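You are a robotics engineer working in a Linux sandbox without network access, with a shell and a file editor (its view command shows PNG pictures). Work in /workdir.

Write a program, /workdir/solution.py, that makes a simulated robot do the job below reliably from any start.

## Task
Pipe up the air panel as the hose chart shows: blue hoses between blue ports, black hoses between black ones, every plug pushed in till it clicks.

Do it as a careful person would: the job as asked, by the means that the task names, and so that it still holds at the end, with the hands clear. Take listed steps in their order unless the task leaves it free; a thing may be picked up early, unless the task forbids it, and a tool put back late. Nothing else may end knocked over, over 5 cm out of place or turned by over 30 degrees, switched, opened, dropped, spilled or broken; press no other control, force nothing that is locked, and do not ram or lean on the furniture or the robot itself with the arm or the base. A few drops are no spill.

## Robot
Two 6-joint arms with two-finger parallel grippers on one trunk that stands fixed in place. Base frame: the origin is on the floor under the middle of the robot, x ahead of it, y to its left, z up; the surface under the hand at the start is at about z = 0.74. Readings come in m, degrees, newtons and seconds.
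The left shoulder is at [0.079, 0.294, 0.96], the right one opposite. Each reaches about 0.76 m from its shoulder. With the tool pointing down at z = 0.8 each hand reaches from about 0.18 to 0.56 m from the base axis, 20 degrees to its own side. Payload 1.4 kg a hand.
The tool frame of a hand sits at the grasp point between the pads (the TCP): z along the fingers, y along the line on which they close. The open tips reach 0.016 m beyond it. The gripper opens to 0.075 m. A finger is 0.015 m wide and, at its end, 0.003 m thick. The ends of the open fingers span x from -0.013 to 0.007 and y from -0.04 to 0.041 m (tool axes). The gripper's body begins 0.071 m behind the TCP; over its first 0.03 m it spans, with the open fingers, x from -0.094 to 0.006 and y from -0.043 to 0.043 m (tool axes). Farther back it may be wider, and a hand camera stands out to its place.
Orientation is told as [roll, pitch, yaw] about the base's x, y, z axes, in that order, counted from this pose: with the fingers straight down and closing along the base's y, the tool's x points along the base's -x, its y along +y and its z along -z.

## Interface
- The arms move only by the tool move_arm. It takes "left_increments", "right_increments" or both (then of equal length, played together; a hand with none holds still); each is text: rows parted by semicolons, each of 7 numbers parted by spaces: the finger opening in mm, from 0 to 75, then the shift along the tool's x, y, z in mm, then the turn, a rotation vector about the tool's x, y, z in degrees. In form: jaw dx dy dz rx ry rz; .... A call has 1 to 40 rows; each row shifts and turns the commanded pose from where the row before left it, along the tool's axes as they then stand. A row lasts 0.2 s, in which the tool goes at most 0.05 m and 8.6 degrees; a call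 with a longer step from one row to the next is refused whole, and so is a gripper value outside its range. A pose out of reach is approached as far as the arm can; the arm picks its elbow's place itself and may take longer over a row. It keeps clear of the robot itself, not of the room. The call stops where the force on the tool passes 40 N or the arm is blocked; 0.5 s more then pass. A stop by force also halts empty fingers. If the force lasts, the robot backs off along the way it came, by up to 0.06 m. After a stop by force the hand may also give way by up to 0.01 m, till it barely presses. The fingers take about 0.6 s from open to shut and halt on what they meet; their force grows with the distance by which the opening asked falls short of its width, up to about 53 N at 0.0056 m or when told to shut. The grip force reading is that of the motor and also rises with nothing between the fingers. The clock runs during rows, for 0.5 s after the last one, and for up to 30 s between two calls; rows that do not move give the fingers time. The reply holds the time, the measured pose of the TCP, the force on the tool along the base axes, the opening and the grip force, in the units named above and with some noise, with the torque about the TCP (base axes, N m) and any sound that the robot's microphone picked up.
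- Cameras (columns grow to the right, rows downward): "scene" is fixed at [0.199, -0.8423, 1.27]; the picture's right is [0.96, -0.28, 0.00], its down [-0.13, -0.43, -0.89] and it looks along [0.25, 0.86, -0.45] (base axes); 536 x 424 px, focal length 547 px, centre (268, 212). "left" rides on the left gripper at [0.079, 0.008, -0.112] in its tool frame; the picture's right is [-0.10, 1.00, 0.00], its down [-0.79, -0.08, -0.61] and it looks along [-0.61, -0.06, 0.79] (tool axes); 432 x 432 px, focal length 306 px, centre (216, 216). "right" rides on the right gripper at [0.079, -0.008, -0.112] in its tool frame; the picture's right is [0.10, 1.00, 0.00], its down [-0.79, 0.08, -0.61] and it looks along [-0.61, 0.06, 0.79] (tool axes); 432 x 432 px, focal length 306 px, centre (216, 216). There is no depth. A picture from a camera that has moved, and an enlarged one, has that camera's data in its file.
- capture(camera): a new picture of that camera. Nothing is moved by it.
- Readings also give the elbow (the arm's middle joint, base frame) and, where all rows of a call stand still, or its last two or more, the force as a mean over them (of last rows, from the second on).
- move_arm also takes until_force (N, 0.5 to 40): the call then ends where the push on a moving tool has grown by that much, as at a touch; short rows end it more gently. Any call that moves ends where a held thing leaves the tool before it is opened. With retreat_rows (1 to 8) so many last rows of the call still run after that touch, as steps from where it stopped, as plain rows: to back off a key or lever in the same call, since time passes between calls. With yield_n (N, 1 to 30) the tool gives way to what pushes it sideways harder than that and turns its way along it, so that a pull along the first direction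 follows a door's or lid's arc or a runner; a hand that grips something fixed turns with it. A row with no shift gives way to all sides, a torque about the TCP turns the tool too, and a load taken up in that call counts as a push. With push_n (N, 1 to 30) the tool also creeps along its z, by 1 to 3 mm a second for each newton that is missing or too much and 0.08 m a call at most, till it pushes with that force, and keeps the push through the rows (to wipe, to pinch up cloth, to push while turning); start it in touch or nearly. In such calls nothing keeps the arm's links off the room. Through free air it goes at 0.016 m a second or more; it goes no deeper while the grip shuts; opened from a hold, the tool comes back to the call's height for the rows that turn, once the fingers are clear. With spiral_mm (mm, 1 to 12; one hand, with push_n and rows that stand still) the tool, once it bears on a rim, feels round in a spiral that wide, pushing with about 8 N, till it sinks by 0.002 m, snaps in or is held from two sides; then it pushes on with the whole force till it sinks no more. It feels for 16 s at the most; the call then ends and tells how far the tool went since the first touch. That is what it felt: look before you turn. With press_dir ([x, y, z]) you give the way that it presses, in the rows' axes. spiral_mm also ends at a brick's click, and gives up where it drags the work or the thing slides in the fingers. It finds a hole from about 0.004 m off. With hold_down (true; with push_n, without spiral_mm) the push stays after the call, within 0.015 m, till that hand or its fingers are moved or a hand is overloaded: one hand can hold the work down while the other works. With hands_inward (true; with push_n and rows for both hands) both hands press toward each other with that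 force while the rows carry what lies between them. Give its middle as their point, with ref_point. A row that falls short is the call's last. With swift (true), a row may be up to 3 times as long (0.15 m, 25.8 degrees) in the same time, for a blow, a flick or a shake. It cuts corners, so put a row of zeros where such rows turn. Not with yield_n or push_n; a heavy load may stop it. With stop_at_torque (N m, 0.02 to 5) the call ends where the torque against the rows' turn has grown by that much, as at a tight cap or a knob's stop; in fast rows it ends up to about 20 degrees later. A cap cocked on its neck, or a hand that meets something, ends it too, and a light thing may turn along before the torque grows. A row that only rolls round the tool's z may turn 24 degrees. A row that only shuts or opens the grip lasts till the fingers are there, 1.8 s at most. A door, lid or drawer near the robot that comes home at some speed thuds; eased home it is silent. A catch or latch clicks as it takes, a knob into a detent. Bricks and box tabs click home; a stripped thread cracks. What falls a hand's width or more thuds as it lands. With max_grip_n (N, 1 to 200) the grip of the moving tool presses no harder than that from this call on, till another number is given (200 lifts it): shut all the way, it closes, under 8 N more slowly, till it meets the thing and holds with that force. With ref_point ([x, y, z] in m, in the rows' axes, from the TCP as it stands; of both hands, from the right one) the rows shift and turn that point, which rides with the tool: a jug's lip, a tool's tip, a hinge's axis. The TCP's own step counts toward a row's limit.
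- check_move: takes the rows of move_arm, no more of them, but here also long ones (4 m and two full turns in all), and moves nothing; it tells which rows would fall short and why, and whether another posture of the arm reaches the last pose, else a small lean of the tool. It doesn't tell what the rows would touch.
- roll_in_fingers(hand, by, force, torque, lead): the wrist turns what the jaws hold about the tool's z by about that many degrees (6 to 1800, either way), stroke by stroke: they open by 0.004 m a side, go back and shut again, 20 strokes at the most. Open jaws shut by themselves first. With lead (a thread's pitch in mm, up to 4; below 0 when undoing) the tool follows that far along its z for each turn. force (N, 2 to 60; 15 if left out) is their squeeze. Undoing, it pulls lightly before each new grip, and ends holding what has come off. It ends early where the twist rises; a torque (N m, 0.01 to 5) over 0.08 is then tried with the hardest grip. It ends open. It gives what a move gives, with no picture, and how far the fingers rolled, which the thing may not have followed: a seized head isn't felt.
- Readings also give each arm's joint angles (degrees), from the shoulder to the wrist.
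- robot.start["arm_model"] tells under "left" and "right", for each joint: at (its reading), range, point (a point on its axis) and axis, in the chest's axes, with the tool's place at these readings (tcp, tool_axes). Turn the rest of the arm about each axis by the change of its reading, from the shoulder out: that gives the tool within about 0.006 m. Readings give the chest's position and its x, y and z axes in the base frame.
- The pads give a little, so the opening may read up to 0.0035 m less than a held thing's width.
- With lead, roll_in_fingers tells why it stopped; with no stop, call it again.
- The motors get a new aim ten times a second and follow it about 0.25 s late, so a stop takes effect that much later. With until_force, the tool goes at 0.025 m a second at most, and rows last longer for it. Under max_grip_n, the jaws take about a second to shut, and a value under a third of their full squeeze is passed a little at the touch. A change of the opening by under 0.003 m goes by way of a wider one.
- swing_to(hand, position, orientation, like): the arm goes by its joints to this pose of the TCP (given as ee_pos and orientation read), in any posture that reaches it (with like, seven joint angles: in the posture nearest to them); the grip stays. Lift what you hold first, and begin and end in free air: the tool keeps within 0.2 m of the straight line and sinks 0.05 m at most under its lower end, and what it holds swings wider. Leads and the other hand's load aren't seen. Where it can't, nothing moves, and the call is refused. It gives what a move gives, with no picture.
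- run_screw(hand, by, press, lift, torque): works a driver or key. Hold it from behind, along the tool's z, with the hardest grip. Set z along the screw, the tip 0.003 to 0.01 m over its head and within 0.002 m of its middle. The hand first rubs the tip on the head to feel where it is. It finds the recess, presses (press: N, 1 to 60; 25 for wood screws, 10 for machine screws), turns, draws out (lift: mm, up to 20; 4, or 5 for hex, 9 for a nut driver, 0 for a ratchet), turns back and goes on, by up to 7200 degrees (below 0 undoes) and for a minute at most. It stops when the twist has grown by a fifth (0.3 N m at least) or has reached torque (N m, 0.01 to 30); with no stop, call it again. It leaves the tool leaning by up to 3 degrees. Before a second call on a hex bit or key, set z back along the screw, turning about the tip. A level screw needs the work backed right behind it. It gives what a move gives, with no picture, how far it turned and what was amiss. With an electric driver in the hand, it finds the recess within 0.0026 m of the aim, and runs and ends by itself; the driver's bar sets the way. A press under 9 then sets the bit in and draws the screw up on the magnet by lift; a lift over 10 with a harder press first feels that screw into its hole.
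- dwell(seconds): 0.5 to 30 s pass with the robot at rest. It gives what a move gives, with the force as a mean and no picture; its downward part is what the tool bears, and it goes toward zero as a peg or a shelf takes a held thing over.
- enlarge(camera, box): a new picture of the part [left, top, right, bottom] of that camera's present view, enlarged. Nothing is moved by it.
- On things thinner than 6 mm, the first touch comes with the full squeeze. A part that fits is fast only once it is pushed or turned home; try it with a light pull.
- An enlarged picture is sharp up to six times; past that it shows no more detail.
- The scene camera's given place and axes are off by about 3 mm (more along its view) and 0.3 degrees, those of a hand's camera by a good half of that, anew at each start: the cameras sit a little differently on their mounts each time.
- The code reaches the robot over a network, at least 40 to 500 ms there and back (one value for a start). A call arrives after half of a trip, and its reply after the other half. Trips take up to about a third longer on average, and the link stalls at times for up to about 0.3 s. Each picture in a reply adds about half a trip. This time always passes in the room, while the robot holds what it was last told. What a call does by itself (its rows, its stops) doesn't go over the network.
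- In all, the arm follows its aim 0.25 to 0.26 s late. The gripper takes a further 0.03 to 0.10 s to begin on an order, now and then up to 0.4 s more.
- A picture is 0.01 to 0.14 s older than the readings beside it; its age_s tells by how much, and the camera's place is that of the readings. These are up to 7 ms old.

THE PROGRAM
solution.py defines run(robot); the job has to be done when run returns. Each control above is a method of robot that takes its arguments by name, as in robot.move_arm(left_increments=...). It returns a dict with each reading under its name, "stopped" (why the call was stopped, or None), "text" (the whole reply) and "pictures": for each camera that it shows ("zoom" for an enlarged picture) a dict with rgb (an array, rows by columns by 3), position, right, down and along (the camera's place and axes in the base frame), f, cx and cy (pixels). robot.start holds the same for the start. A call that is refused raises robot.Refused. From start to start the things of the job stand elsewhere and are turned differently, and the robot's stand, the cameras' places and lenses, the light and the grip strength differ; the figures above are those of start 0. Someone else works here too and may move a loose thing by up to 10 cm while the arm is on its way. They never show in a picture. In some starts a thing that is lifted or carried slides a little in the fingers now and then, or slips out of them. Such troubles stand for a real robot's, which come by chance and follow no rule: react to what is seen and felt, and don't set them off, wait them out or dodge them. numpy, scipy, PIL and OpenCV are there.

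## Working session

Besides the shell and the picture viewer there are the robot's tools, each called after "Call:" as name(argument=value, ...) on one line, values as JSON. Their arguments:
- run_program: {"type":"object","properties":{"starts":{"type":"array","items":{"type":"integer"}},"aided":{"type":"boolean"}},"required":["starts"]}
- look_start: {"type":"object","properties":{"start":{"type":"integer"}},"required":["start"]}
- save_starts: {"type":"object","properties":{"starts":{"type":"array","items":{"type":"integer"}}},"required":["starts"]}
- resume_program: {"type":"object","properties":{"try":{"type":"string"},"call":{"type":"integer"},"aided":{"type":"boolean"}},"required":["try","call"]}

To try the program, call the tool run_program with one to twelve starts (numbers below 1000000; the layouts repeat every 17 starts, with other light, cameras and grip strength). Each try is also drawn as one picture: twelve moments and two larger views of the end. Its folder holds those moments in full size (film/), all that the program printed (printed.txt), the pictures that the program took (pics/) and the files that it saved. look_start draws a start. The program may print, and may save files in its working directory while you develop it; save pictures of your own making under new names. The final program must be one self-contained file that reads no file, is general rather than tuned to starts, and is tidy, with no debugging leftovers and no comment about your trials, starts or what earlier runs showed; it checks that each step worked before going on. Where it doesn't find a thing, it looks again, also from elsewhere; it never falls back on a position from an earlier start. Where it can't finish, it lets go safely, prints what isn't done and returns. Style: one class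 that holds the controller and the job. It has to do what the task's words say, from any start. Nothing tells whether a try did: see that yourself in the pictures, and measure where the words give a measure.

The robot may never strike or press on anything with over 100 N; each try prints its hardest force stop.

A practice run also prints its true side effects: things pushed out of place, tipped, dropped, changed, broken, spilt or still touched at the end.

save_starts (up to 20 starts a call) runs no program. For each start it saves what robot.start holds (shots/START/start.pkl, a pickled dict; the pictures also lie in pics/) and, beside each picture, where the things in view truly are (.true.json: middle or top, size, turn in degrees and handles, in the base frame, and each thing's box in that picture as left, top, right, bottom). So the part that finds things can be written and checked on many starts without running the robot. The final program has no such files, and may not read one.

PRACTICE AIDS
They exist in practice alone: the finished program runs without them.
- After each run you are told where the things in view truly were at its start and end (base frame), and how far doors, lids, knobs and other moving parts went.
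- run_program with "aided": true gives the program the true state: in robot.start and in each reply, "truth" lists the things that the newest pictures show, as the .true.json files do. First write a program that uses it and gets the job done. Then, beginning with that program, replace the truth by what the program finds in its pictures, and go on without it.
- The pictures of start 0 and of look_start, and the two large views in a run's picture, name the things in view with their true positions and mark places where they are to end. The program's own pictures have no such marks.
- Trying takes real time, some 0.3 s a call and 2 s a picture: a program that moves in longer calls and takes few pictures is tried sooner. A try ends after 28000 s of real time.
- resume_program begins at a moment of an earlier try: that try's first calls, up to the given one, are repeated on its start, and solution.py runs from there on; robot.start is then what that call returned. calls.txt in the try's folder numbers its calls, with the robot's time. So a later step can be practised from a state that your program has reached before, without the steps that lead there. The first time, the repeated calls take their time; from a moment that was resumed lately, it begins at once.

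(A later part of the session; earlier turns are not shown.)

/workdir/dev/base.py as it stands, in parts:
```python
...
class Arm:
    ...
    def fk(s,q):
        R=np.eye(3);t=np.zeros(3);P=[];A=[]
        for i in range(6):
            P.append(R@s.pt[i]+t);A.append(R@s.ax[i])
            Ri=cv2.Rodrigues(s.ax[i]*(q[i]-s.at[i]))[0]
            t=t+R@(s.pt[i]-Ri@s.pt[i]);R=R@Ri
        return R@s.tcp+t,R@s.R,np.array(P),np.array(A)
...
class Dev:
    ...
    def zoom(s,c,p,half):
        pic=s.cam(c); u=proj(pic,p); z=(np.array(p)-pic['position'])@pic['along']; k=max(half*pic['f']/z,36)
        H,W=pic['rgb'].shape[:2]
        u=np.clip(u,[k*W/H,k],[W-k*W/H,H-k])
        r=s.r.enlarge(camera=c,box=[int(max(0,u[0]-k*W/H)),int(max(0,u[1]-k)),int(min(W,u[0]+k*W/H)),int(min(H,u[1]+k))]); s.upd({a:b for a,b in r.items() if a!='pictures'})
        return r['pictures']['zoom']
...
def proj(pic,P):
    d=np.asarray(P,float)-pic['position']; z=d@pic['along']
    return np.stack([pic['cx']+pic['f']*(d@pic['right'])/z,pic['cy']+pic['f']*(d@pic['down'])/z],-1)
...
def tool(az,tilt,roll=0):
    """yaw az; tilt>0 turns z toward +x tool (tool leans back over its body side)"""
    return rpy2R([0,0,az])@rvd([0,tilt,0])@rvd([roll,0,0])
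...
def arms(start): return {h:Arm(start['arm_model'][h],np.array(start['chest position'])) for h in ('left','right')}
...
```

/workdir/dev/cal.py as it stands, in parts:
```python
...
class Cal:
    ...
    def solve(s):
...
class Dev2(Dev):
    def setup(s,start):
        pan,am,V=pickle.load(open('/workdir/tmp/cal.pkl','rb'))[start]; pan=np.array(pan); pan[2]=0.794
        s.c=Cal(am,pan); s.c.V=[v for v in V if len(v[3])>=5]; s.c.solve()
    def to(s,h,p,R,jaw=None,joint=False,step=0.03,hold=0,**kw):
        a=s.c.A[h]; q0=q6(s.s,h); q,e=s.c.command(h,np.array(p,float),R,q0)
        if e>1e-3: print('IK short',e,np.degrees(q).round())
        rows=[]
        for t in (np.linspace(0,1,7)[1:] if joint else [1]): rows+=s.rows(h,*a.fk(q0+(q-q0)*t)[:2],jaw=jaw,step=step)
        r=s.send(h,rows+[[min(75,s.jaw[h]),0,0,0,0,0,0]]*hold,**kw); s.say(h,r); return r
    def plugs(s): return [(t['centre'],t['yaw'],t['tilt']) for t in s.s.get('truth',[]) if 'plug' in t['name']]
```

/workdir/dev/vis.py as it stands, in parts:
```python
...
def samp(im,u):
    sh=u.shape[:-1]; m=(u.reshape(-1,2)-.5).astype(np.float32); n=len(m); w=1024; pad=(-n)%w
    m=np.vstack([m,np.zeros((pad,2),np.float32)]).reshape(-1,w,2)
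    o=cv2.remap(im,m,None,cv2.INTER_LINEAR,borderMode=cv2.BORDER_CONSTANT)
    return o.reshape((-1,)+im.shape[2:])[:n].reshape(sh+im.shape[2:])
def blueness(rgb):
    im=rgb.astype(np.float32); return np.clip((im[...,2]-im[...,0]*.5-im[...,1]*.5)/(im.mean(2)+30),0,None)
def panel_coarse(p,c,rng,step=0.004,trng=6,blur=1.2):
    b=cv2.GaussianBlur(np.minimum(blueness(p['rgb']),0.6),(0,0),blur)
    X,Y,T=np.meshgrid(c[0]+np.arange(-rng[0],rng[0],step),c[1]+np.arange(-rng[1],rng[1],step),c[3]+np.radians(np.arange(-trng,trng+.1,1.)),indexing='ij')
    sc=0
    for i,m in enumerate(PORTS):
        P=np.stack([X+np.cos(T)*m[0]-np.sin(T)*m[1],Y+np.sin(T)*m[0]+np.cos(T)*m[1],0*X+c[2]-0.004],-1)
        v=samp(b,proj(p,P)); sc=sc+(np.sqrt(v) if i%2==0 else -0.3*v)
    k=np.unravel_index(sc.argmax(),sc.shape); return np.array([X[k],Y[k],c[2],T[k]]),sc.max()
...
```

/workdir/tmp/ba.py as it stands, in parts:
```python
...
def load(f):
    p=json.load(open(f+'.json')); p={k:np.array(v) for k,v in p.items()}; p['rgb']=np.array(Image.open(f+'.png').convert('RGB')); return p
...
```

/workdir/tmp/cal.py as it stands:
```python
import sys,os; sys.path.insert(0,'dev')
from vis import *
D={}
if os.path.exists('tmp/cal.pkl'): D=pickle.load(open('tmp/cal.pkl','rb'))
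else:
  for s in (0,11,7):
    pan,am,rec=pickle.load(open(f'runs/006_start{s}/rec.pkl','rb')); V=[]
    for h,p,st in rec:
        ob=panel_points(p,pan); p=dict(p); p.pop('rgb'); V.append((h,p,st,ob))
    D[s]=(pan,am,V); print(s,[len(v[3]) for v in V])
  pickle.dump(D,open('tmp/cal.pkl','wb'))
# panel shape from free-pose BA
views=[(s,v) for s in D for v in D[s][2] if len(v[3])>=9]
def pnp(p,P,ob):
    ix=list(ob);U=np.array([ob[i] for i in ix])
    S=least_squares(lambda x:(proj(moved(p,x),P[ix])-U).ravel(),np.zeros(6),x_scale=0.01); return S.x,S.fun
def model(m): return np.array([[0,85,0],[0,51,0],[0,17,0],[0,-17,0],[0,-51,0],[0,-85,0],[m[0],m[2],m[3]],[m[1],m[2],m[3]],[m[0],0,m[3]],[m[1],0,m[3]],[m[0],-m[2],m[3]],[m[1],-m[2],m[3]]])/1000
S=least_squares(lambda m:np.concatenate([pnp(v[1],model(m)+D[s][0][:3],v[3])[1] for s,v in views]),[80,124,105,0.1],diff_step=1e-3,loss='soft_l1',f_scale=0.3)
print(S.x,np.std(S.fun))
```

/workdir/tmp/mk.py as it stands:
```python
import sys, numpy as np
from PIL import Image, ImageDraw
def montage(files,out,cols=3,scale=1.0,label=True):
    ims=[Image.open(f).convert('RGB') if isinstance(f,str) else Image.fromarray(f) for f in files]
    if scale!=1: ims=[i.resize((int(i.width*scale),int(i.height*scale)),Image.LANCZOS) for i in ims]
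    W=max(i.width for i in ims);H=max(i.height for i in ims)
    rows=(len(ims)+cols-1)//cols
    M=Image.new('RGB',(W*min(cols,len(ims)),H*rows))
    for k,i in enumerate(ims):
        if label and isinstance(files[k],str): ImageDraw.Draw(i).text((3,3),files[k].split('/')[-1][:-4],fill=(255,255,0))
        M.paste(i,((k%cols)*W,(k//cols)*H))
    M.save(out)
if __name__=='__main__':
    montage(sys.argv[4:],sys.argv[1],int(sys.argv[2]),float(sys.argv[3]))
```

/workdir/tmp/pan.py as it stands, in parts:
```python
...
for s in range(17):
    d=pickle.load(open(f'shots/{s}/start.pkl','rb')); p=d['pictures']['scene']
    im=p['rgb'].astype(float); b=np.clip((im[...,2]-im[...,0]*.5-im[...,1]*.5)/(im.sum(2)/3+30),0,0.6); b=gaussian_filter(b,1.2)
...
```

View /workdir/tmp/a.png

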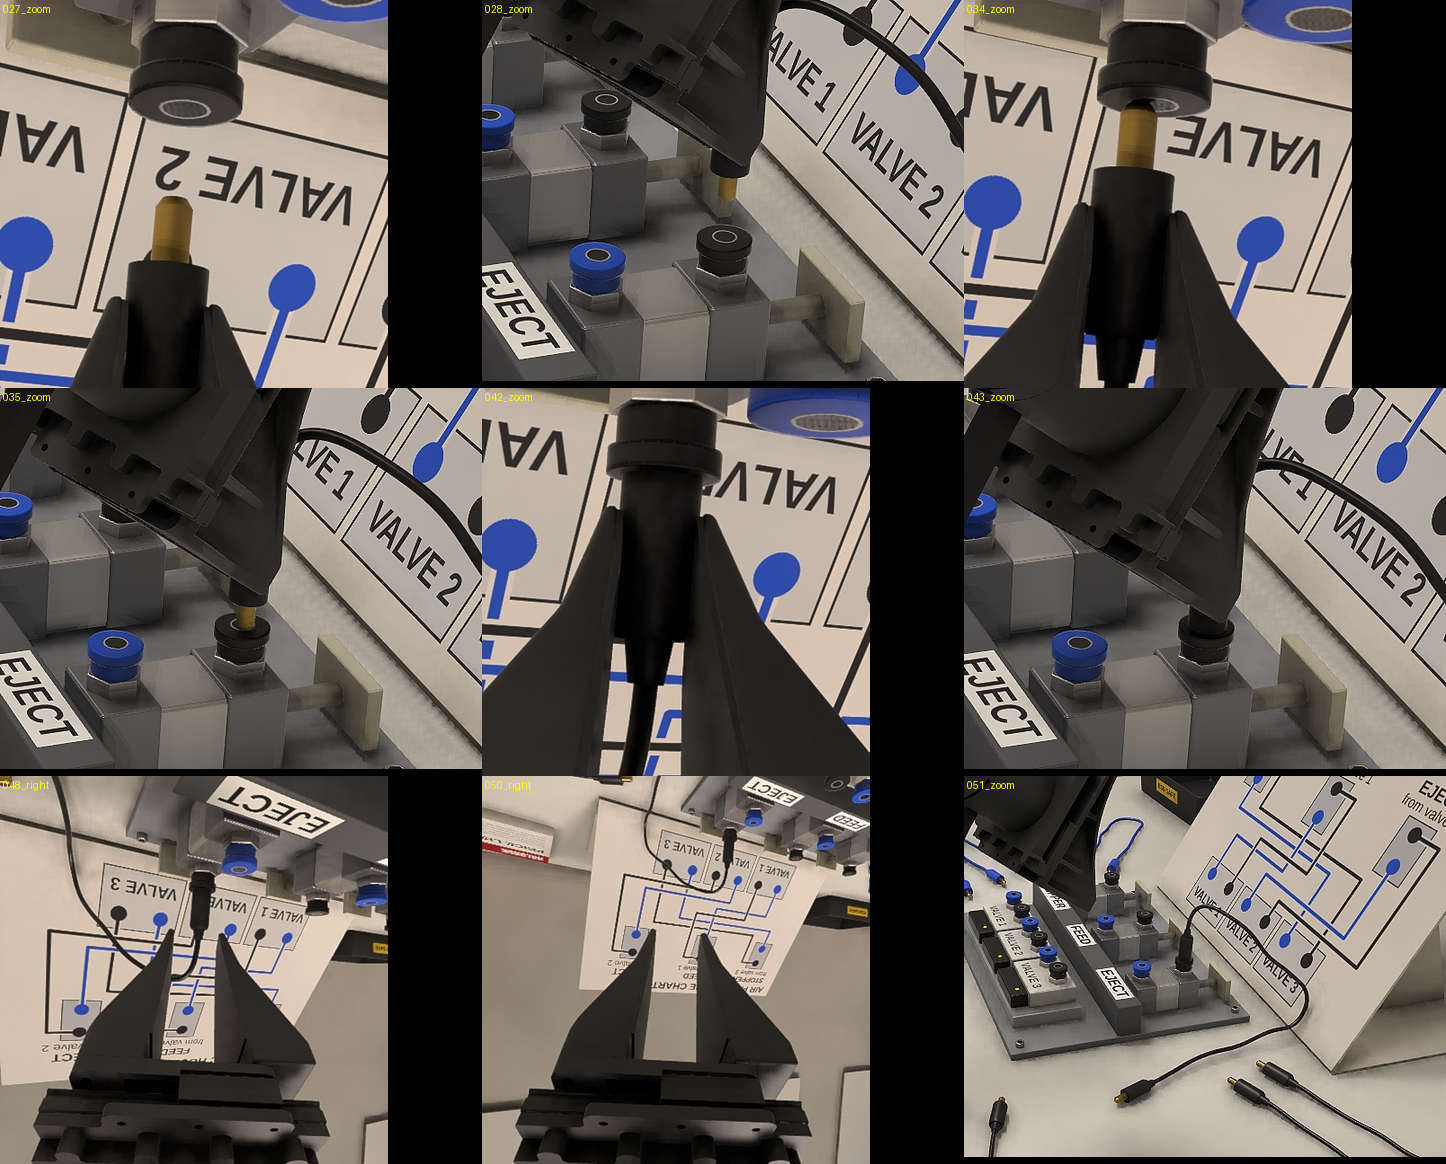

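```bash
cd /workdir
cat > tmp/r2.py <<'E'
import sys; sys.path.insert(0,'dev')
from base import *
d=pickle.load(open('shots/0/start.pkl','rb')); A=arms(d); a=A['right']
ax=np.array([np.cos(np.radians(38)),0,np.sin(np.radians(38))])
for p in ([0.3,-0.1,1.15],[0.3,-0.1,1.22],[0.36,-0.15,1.2]):
  print(p); out=[]
  for q4 in range(-60,89,20):
   for q5 in range(10,171,20):
    for q6_ in (-110,-90,90,110):
      q=np.radians([40,0,90,q4,q5,q6_])
      for it in range(30):
        pp,R,P,Ax=a.fk(q); J=np.cross(Ax,pp-P).T[:,:3]; q[:3]+=np.clip(np.linalg.solve(J.T@J+1e-4*np.eye(3),J.T@(p-pp)),-.3,.3); q=np.clip(q,a.rng[:,0]+.1,a.rng[:,1]-.1)
      if np.linalg.norm(p-pp)<1e-3: out.append(((R@ax)[2],np.degrees(q).round(),(R@ax).round(2),R[:,2].round(2),R[:,0].round(2)))
  out.sort(key=lambda t:-t[0])
  for o in out[:60:6]: print(*o[1:])
E
python3 tmp/r2.py
```

```text
[0.3, -0.1, 1.15]
[  73.  -12.  121.   40.  170. -110.] [ 0.68 -0.3   0.67] [ 0.97 -0.2  -0.15] [ 0.1  -0.22  0.97]
[  6.  -5. 112.  60.  10.  90.] [-0.23  0.72  0.65] [-0.07  0.98 -0.17] [-0.24  0.15  0.96]
[ 73.  -9. 117.  40. 170. -90.] [ 0.61 -0.55  0.57] [ 0.97 -0.2  -0.15] [ 0.02 -0.55  0.84]
[ 70. -23. 154. -60. 170. 110.] [0.69 0.49 0.53] [ 0.98 -0.19  0.06] [0.11 0.77 0.63]
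[ 54. -43. 162. -40. 130. 110.] [0.38 0.81 0.46] [0.96 0.22 0.16] [-0.27  0.85  0.46]
[  17.  -38.  157.  -40.   30. -110.] [0.8  0.41 0.44] [0.22 0.97 0.09] [ 0.84 -0.24  0.49]
[  8. -15. 110.  60.  30. 110.] [-0.02  0.91  0.42] [ 0.09  0.89 -0.45] [-0.1   0.46  0.88]
[ 70. -29. 151. -40. 170. 110.] [0.72 0.57 0.39] [ 0.98 -0.18  0.03] [0.14 0.87 0.48]
[ 63. -33. 161. -60. 150.  90.] [0.54 0.75 0.37] [0.98 0.02 0.19] [-0.08  0.94  0.32]
[ 53. -37. 165. -60. 130.  90.] [0.38 0.85 0.36] [0.94 0.19 0.28] [-0.26  0.94  0.24]
[0.3, -0.1, 1.22]
[ 63. -31. 152. -60. 150. 110.] [0.46 0.55 0.7 ] [ 0.97 -0.    0.24] [-0.17  0.7   0.7 ]
[ 6. -3. 94. 80. 10. 90.] [-0.19  0.73  0.66] [-0.08  0.98 -0.17] [-0.17  0.16  0.97]
[  73.  -14.  109.   40.  170. -110.] [ 0.63 -0.45  0.63] [ 0.98 -0.17 -0.12] [ 0.04 -0.44  0.9 ]
[ 54. -42. 152. -40. 130. 110.] [0.34 0.75 0.58] [0.94 0.2  0.26] [-0.31  0.79  0.53]
[  73.  -16.  114.   20.  170. -110.] [ 0.58 -0.61  0.53] [ 0.99 -0.14 -0.08] [-0.03 -0.67  0.74]
[ 63. -33. 151. -60. 150.  90.] [0.51 0.69 0.52] [ 0.97 -0.02  0.26] [-0.11  0.89  0.45]
[ 73. -11. 105.  40. 170. -90.] [ 0.57 -0.68  0.47] [ 0.98 -0.17 -0.12] [-0.04 -0.73  0.69]
[  8. -17.  99.  60.  30. 110.] [-0.12  0.9   0.43] [ 0.18  0.9  -0.39] [-0.29  0.43  0.85]
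[ 63. -41. 141. -20. 150. 110.] [0.55 0.72 0.42] [1.   0.05 0.08] [-0.08  0.88  0.47]
[  73.  -16.  119.    0.  170. -110.] [ 0.54 -0.74  0.4 ] [ 0.99 -0.13 -0.04] [-0.09 -0.84  0.53]
[0.36, -0.15, 1.2]
[ -4.  -4. 102.  60.  10. 110.] [0.06 0.73 0.68] [ 0.14  0.98 -0.16] [-0.03  0.17  0.99]
[ -4.  -0.  96.  80.  10. 110.] [0.27 0.72 0.64] [ 0.08  0.98 -0.17] [0.28 0.14 0.95]
[ 57.  -1.  98.  60. 170. -90.] [ 0.48 -0.62  0.61] [ 0.87 -0.48 -0.16] [-0.06 -0.42  0.9 ]
[  57.  -10.  113.   20.  170. -110.] [ 0.42 -0.71  0.57] [ 0.91 -0.41 -0.1 ] [-0.18 -0.58  0.8 ]
[ 57.  -5. 104.  40. 170. -90.] [ 0.39 -0.77  0.5 ] [ 0.89 -0.44 -0.13] [-0.2  -0.64  0.74]
[ 54. -24. 139. -40. 170. 110.] [0.82 0.33 0.47] [ 0.9  -0.44  0.04] [0.34 0.75 0.56]
[ 39. -31. 155. -60. 130.  90.] [0.55 0.72 0.43] [ 0.94 -0.06  0.34] [-0.04  0.96  0.28]
[ -3. -17. 108.  40.  30. 110.] [-0.03  0.91  0.42] [ 0.42  0.85 -0.33] [-0.36  0.49  0.79]
[  56.  -21.  117.   20.  150. -110.] [ 0.65 -0.66  0.39] [ 0.97 -0.11 -0.22] [ 0.06 -0.74  0.67]
[ 29. -33. 157. -60. 110.  90.] [0.41 0.84 0.37] [0.91 0.11 0.41] [-0.19  0.97  0.15]
```

```bash
cd /workdir; sed -n 11,16p runs/007_start0/calls.txt
cat > solution.py <<'E'
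import sys,os; sys.path.insert(0,'/workdir/dev')
from cal import *
sys.stdout=open('log.txt','w',buffering=1)
def run(robot):
    d=Dev2(robot); d.setup(0); h='right'; d.jaw[h]=0
    SCENE['p']=pickle.load(open('/workdir/shots/0/start.pkl','rb'))['pictures']['scene']
    def pl(): return [p for p in d.plugs() if p[0][2]>0.752 or (-0.3<p[0][1]<0 and p[0][0]>0.4)]
    d.to(h,[0.42,-0.24,1.0],tool(-85,55),joint=True); d.cap('scene'); print(pl())
    d.to(h,[0.40,-0.22,1.17],tool(-80,70),joint=True); d.cap('scene'); print(pl())
    d.to(h,[0.32,-0.03,1.2],tool(-65,70),joint=True); d.cap('scene'); print(pl())
    for i in range(10):
        d.go(h); print(pl())
    d.cap('scene'); c=np.array(min(pl(),key=lambda p:p[0][2] if p[0][2]>0.76 else 9)[0])
    d.zoom('scene',c+[0,0,0.05],0.1)
    R=tool(-70,-52)
    d.to('left',c-R[:,2]*0.07,R,jaw=40,joint=True); d.cap('left'); d.zoom('left',c,0.04); d.cap('scene'); print(pl())
E
```

```text
11 13.8 s move_arm
12 15.0 s move_arm
13 15.2 s enlarge
14 15.4 s capture
15 20.9 s move_arm
16 21.1 s capture
```

Call:
resume_program(try="007_start0", call=14, aided=true)

```text
start 0: the program ran to its end; ended at 38 s after 22 calls; force stops 0; side effects: black hose b is still touched; picture: runs/009_start0/film.png
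truly, at the start (base frame, m): blue air hose middle [0.416, 0.358, 0.744]; blue hose plug middle [0.385, 0.253, 0.746], turned -6.0 degrees; blue hose plug middle [0.423, 0.247, 0.746], turned -3.0 degrees; black air hose middle [0.295, -0.293, 0.742]; black hose plug middle [0.316, -0.184, 0.746], turned -22.0 degrees; black hose plug middle [0.353, -0.199, 0.746], turned -22.0 degrees; blue air hose middle [0.448, 0.381, 0.744]; blue hose plug middle [0.467, 0.271, 0.747], turned 9.0 degrees; blue hose plug middle [0.505, 0.285, 0.746], turned 22.0 degrees; black air hose middle [0.466, -0.337, 0.743]; black hose plug middle [0.46, -0.226, 0.746], turned -6.0 degrees; black hose plug middle [0.5, -0.231, 0.746], turned -4.0 degrees; blue air hose middle [0.669, 0.364, 0.743]; blue hose plug middle [0.592, 0.285, 0.746], turned 142.0 degrees; blue hose plug middle [0.625, 0.263, 0.746], turned 144.0 degrees; black air hose middle [0.634, -0.32, 0.743]
truly, at the end (base frame, m): blue air hose middle [0.416, 0.358, 0.744]; blue hose plug middle [0.385, 0.253, 0.746], turned -6.0 degrees; blue hose plug middle [0.423, 0.247, 0.746], turned -3.0 degrees; black air hose middle [0.295, -0.293, 0.742]; black hose plug middle [0.316, -0.184, 0.746], turned -22.0 degrees; black hose plug middle [0.353, -0.199, 0.746], turned -22.0 degrees; blue air hose middle [0.448, 0.381, 0.744]; blue hose plug middle [0.505, 0.285, 0.746], turned 22.0 degrees; black air hose middle [0.402, -0.036, 1.024]; black hose plug middle [0.391, -0.04, 0.826], turned 102.0 degrees; black hose plug middle [0.363, 0.0, 1.2], turned 84.0 degrees; blue air hose middle [0.669, 0.364, 0.743]; blue hose plug middle [0.592, 0.285, 0.746], turned 142.0 degrees; blue hose plug middle [0.625, 0.263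, 0.746], turned 144.0 degrees; black air hose middle [0.634, -0.32, 0.743]; black hose plug middle [0.572, -0.228, 0.746], turned 25.0 degrees
```

```bash
cd /workdir; cut -c1-220 runs/009_start0/log.txt | grep -v "^t2[5-9]\|^t3[0-2]"; python3 tmp/mk.py tmp/a.png 4 0.9 $(ls runs/009_start0/pics/*.png | tail -8)
```

```text
IK short 0.016532565025794213 [-16.  36.  78.  88.  37.  56.]
t17.4 right at [ 0.4358 -0.2448  0.9984] err [ 1.  -0.7 -4.4] [-1.7  0.1 -0.2] F [0.1, 0.4, -2.3] w 0.0116 53.5 
[([0.448, -0.224, 0.747], -5.0, 89), ([0.431, -0.23, 0.985], 117.0, 105)]
IK short 0.26388374790375846 [-14.  52.   7.  88.  24.  45.]
t20.7 right at [ 0.5261 -0.2495  1.1884] err [-1.9  0.6 -3.3] [-0.2  2.1 -0.9] F [0.6, -0.9, -1.3] w 0.0116 53.0 
[([0.553, -0.382, 0.849], 66.0, 12), ([0.535, -0.237, 1.178], 18.0, 85)]
IK short 0.11200595625366667 [18. 29. 49. 88. 18. 72.]
t24.1 right at [ 0.3685 -0.0175  1.2093] err [-0.6  0.6 -4.6] [-0.9 -1.3 -0.2] F [-0.2, 0.6, -2.8] w 0.0116 53.0 
[([0.34, 0.053, 0.841], 95.0, 25), ([0.363, 0.0, 1.199], 84.0, 114)]
[([0.365, 0.006, 0.829], 97.0, 15), ([0.363, 0.0, 1.199], 84.0, 114)]
[([0.378, -0.017, 0.826], 100.0, 10), ([0.363, 0.0, 1.199], 84.0, 114)]
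[([0.384, -0.029, 0.826], 101.0, 7), ([0.363, 0.0, 1.199], 84.0, 114)]
[([0.388, -0.035, 0.826], 102.0, 5), ([0.363, 0.0, 1.199], 84.0, 114)]
[([0.39, -0.039, 0.826], 102.0, 5), ([0.363, 0.0, 1.199], 84.0, 114)]
[([0.391, -0.04, 0.826], 102.0, 4), ([0.363, 0.0, 1.199], 84.0, 114)]
[([0.391, -0.04, 0.826], 102.0, 4), ([0.363, 0.0, 1.199], 84.0, 114)]
[([0.391, -0.04, 0.826], 102.0, 4), ([0.363, 0.0, 1.199], 84.0, 114)]
[([0.391, -0.04, 0.826], 102.0, 4), ([0.363, 0.0, 1.2], 84.0, 114)]
[([0.391, -0.04, 0.826], 102.0, 4), ([0.363, 0.0, 1.2], 84.0, 114)]
t37.5 left at [0.3733 0.0105 0.8772] err [-2.   2.6 -2.8] [0.8 1.1 0.7] F [-0.2, -0.1, 3.0] w 0.0401 0.1 
[([0.391, -0.04, 0.826], 102.0, 4), ([0.363, 0.0, 1.2], 84.0, 114)]
```

View /workdir/tmp/a.png

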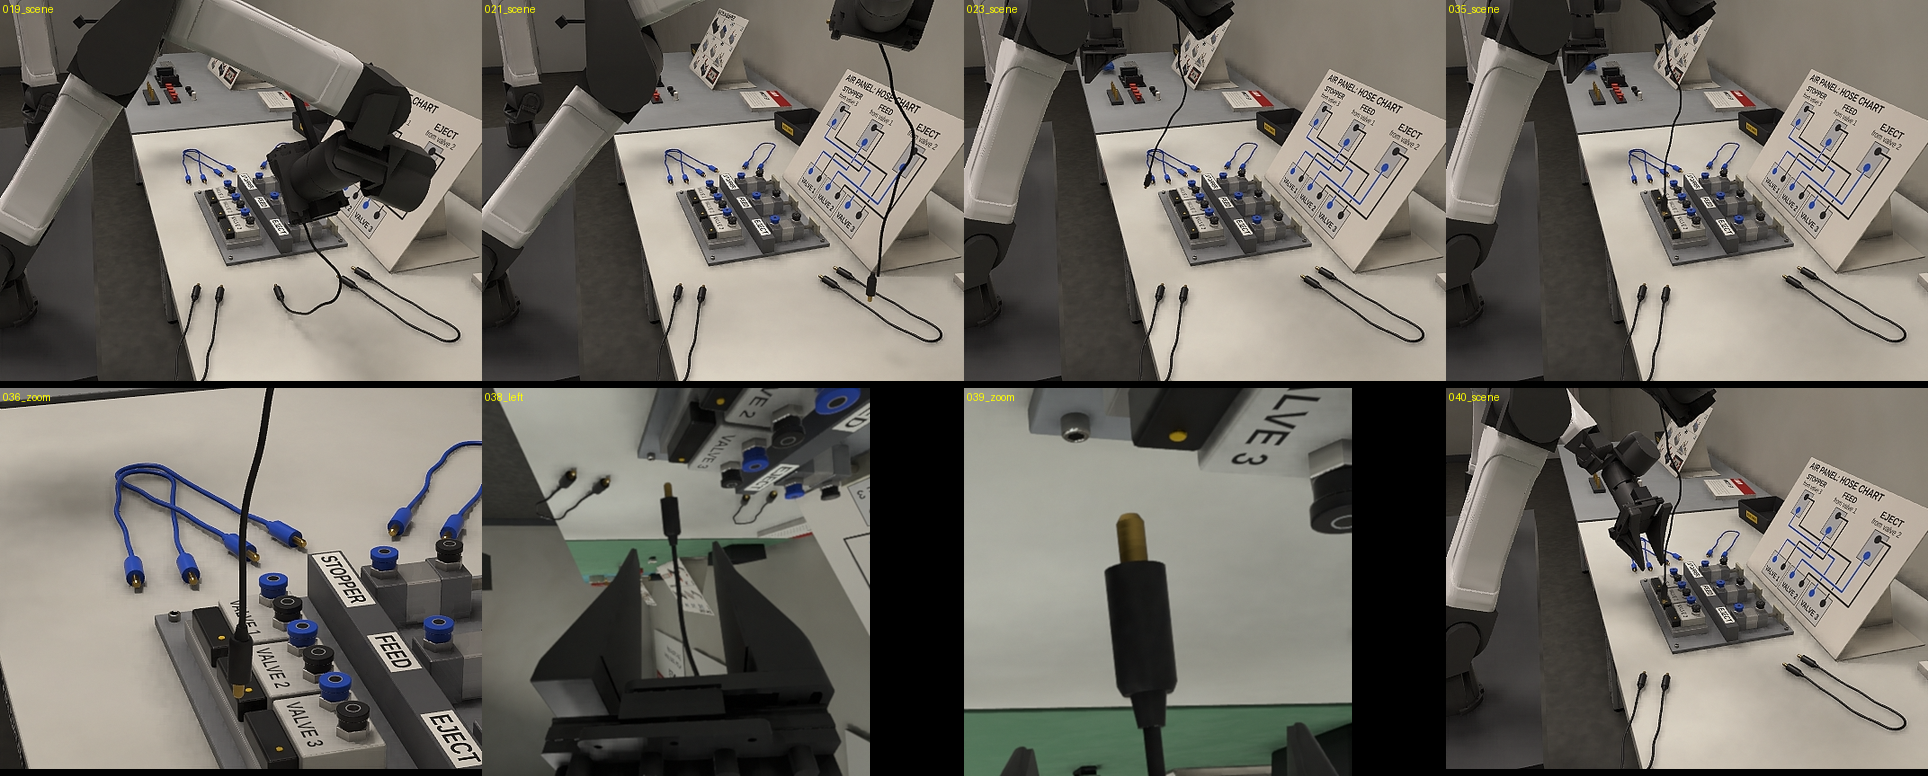

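```bash
cd /workdir; cat > tmp/top.py <<'E'
import sys; sys.path.insert(0,'dev'); sys.path.insert(0,'tmp')
from vis import *
from mk import montage
ims=[]
for s in (0,5,10,6,16,15):
    d=pickle.load(open(f'shots/{s}/start.pkl','rb')); p=d['pictures']['scene']
    pan,_=panel_coarse(p,[0.42,-0.05,0.7955,0],(0.15,0.2),0.002)
    X,Y=np.meshgrid(np.arange(0.95,0.05,-0.002),np.arange(0.55,-0.55,-0.002),indexing='ij')
    im=samp(p['rgb'],proj(p,np.stack([X,Y,0*X+0.742],-1))).copy()
    for x in np.arange(0.1,0.95,0.1): cv2.line(im,(0,int((0.95-x)/.002)),(550,int((0.95-x)/.002)),(255,0,0),1); cv2.putText(im,'%.1f'%x,(0,int((0.95-x)/.002)),0,.4,(255,255,0))
    for y in np.arange(-.5,0.55,0.1): cv2.line(im,(int((0.55-y)/.002),0),(int((0.55-y)/.002),450),(255,0,0),1); cv2.putText(im,'%.1f'%y,(int((0.55-y)/.002),445),0,.4,(255,255,0))
    cv2.putText(im,'%d %.3f %.3f'%(s,*pan[:2]),(50,15),0,.5,(0,255,255)); ims.append(im)
montage(ims,'tmp/a.png',3)
E
python3 tmp/top.py
```

```text
(no output)
```

View /workdir/tmp/a.png

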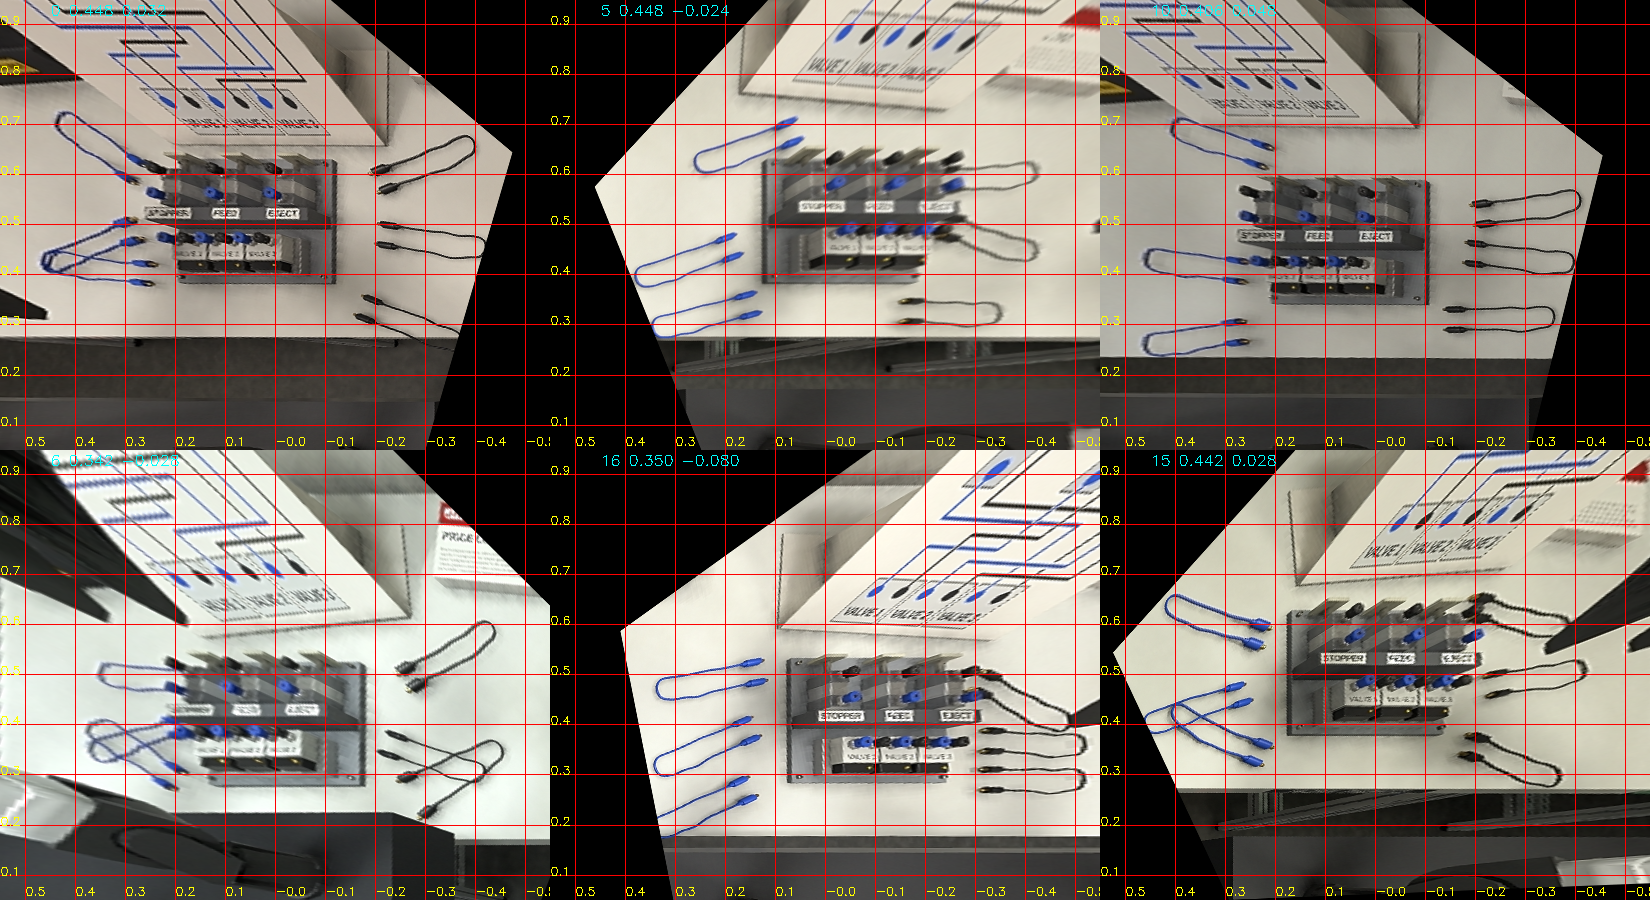

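```bash
cd /workdir; cat > tmp/chart.py <<'E'
import sys; sys.path.insert(0,'dev'); sys.path.insert(0,'tmp')
from cal import *
from mk import montage
import json
from PIL import Image
def load(f):
    p=json.load(open(f+'.json')); p={k:np.array(v) for k,v in p.items()}; p['rgb']=np.array(Image.open(f+'.png').convert('RGB')); return p
p=load('runs/003_start0/pics/004_zoom')
# blue dots + bottom corner in that zoom
U=np.array([(270,121),(332,163),(411,214),(222,220),(257,254),(298,291)],float)
b=cv2.morphologyEx((blueness(p['rgb'])>0.4).astype(np.uint8),cv2.MORPH_OPEN,cv2.getStructuringElement(cv2.MORPH_ELLIPSE,(7,7)))
n,l,st,ce=cv2.connectedComponentsWithStats(b); U=np.array([ce[np.argmin(np.linalg.norm(ce-u,axis=1))]+.5 for u in U])
def frame(x):
    R=rv([0,0,x[2]])@rv([0,x[3],0]); return np.array([x[0],x[1],0.742]),R[:,1],R[:,2]
def res(x):
    o,ey,ez=frame(x); a,b,h1,h2,c=x[4:9]
    P=[o+ey*y+ez*h1 for y in (a,0,-a)]+[o+ey*(y+c)+ez*h2 for y in (b,0,-b)]
    r=list((proj(p,np.array(P))-U).ravel()); w,H=x[9:11]
    r+=list(proj(p,o-ey*w)-[353,421])+list(proj(p,o+ey*w)-[163,229])+list(proj(p,o+ey*w+ez*H)-[298,13])
    return r
S=least_squares(res,[0.66,0,0,0.4,.13,.08,.17,.06,.02,.21,.3]); print(S.x,np.degrees(S.x[2:4]),S.fun)
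o,ey,ez=frame(S.x)
Y,Z=np.meshgrid(np.arange(.23,-.23,-.0005),np.arange(.32,-.01,-.0005))
im=samp(p['rgb'],proj(p,o+Y[...,None]*ey+Z[...,None]*ez)); Image.fromarray(im).save('tmp/a.png')
E
python3 tmp/chart.py
```

```text
[ 79.9825 125.002  104.9643   0.1673] 0.08179899237684843
[0.6696 0.0044 0.0054 0.526  0.1342 0.0879 0.1788 0.0549 0.0265 0.2141 0.3019] [ 0.3077 30.1381] [ 1.2671  2.0814  1.7517  0.9924  1.587   0.1328 -0.4414  0.4188  0.1196 -0.0084  0.273  -0.3569 -2.1982 -0.5853  0.6181 -0.9002 -3.037  -1.8388]
```

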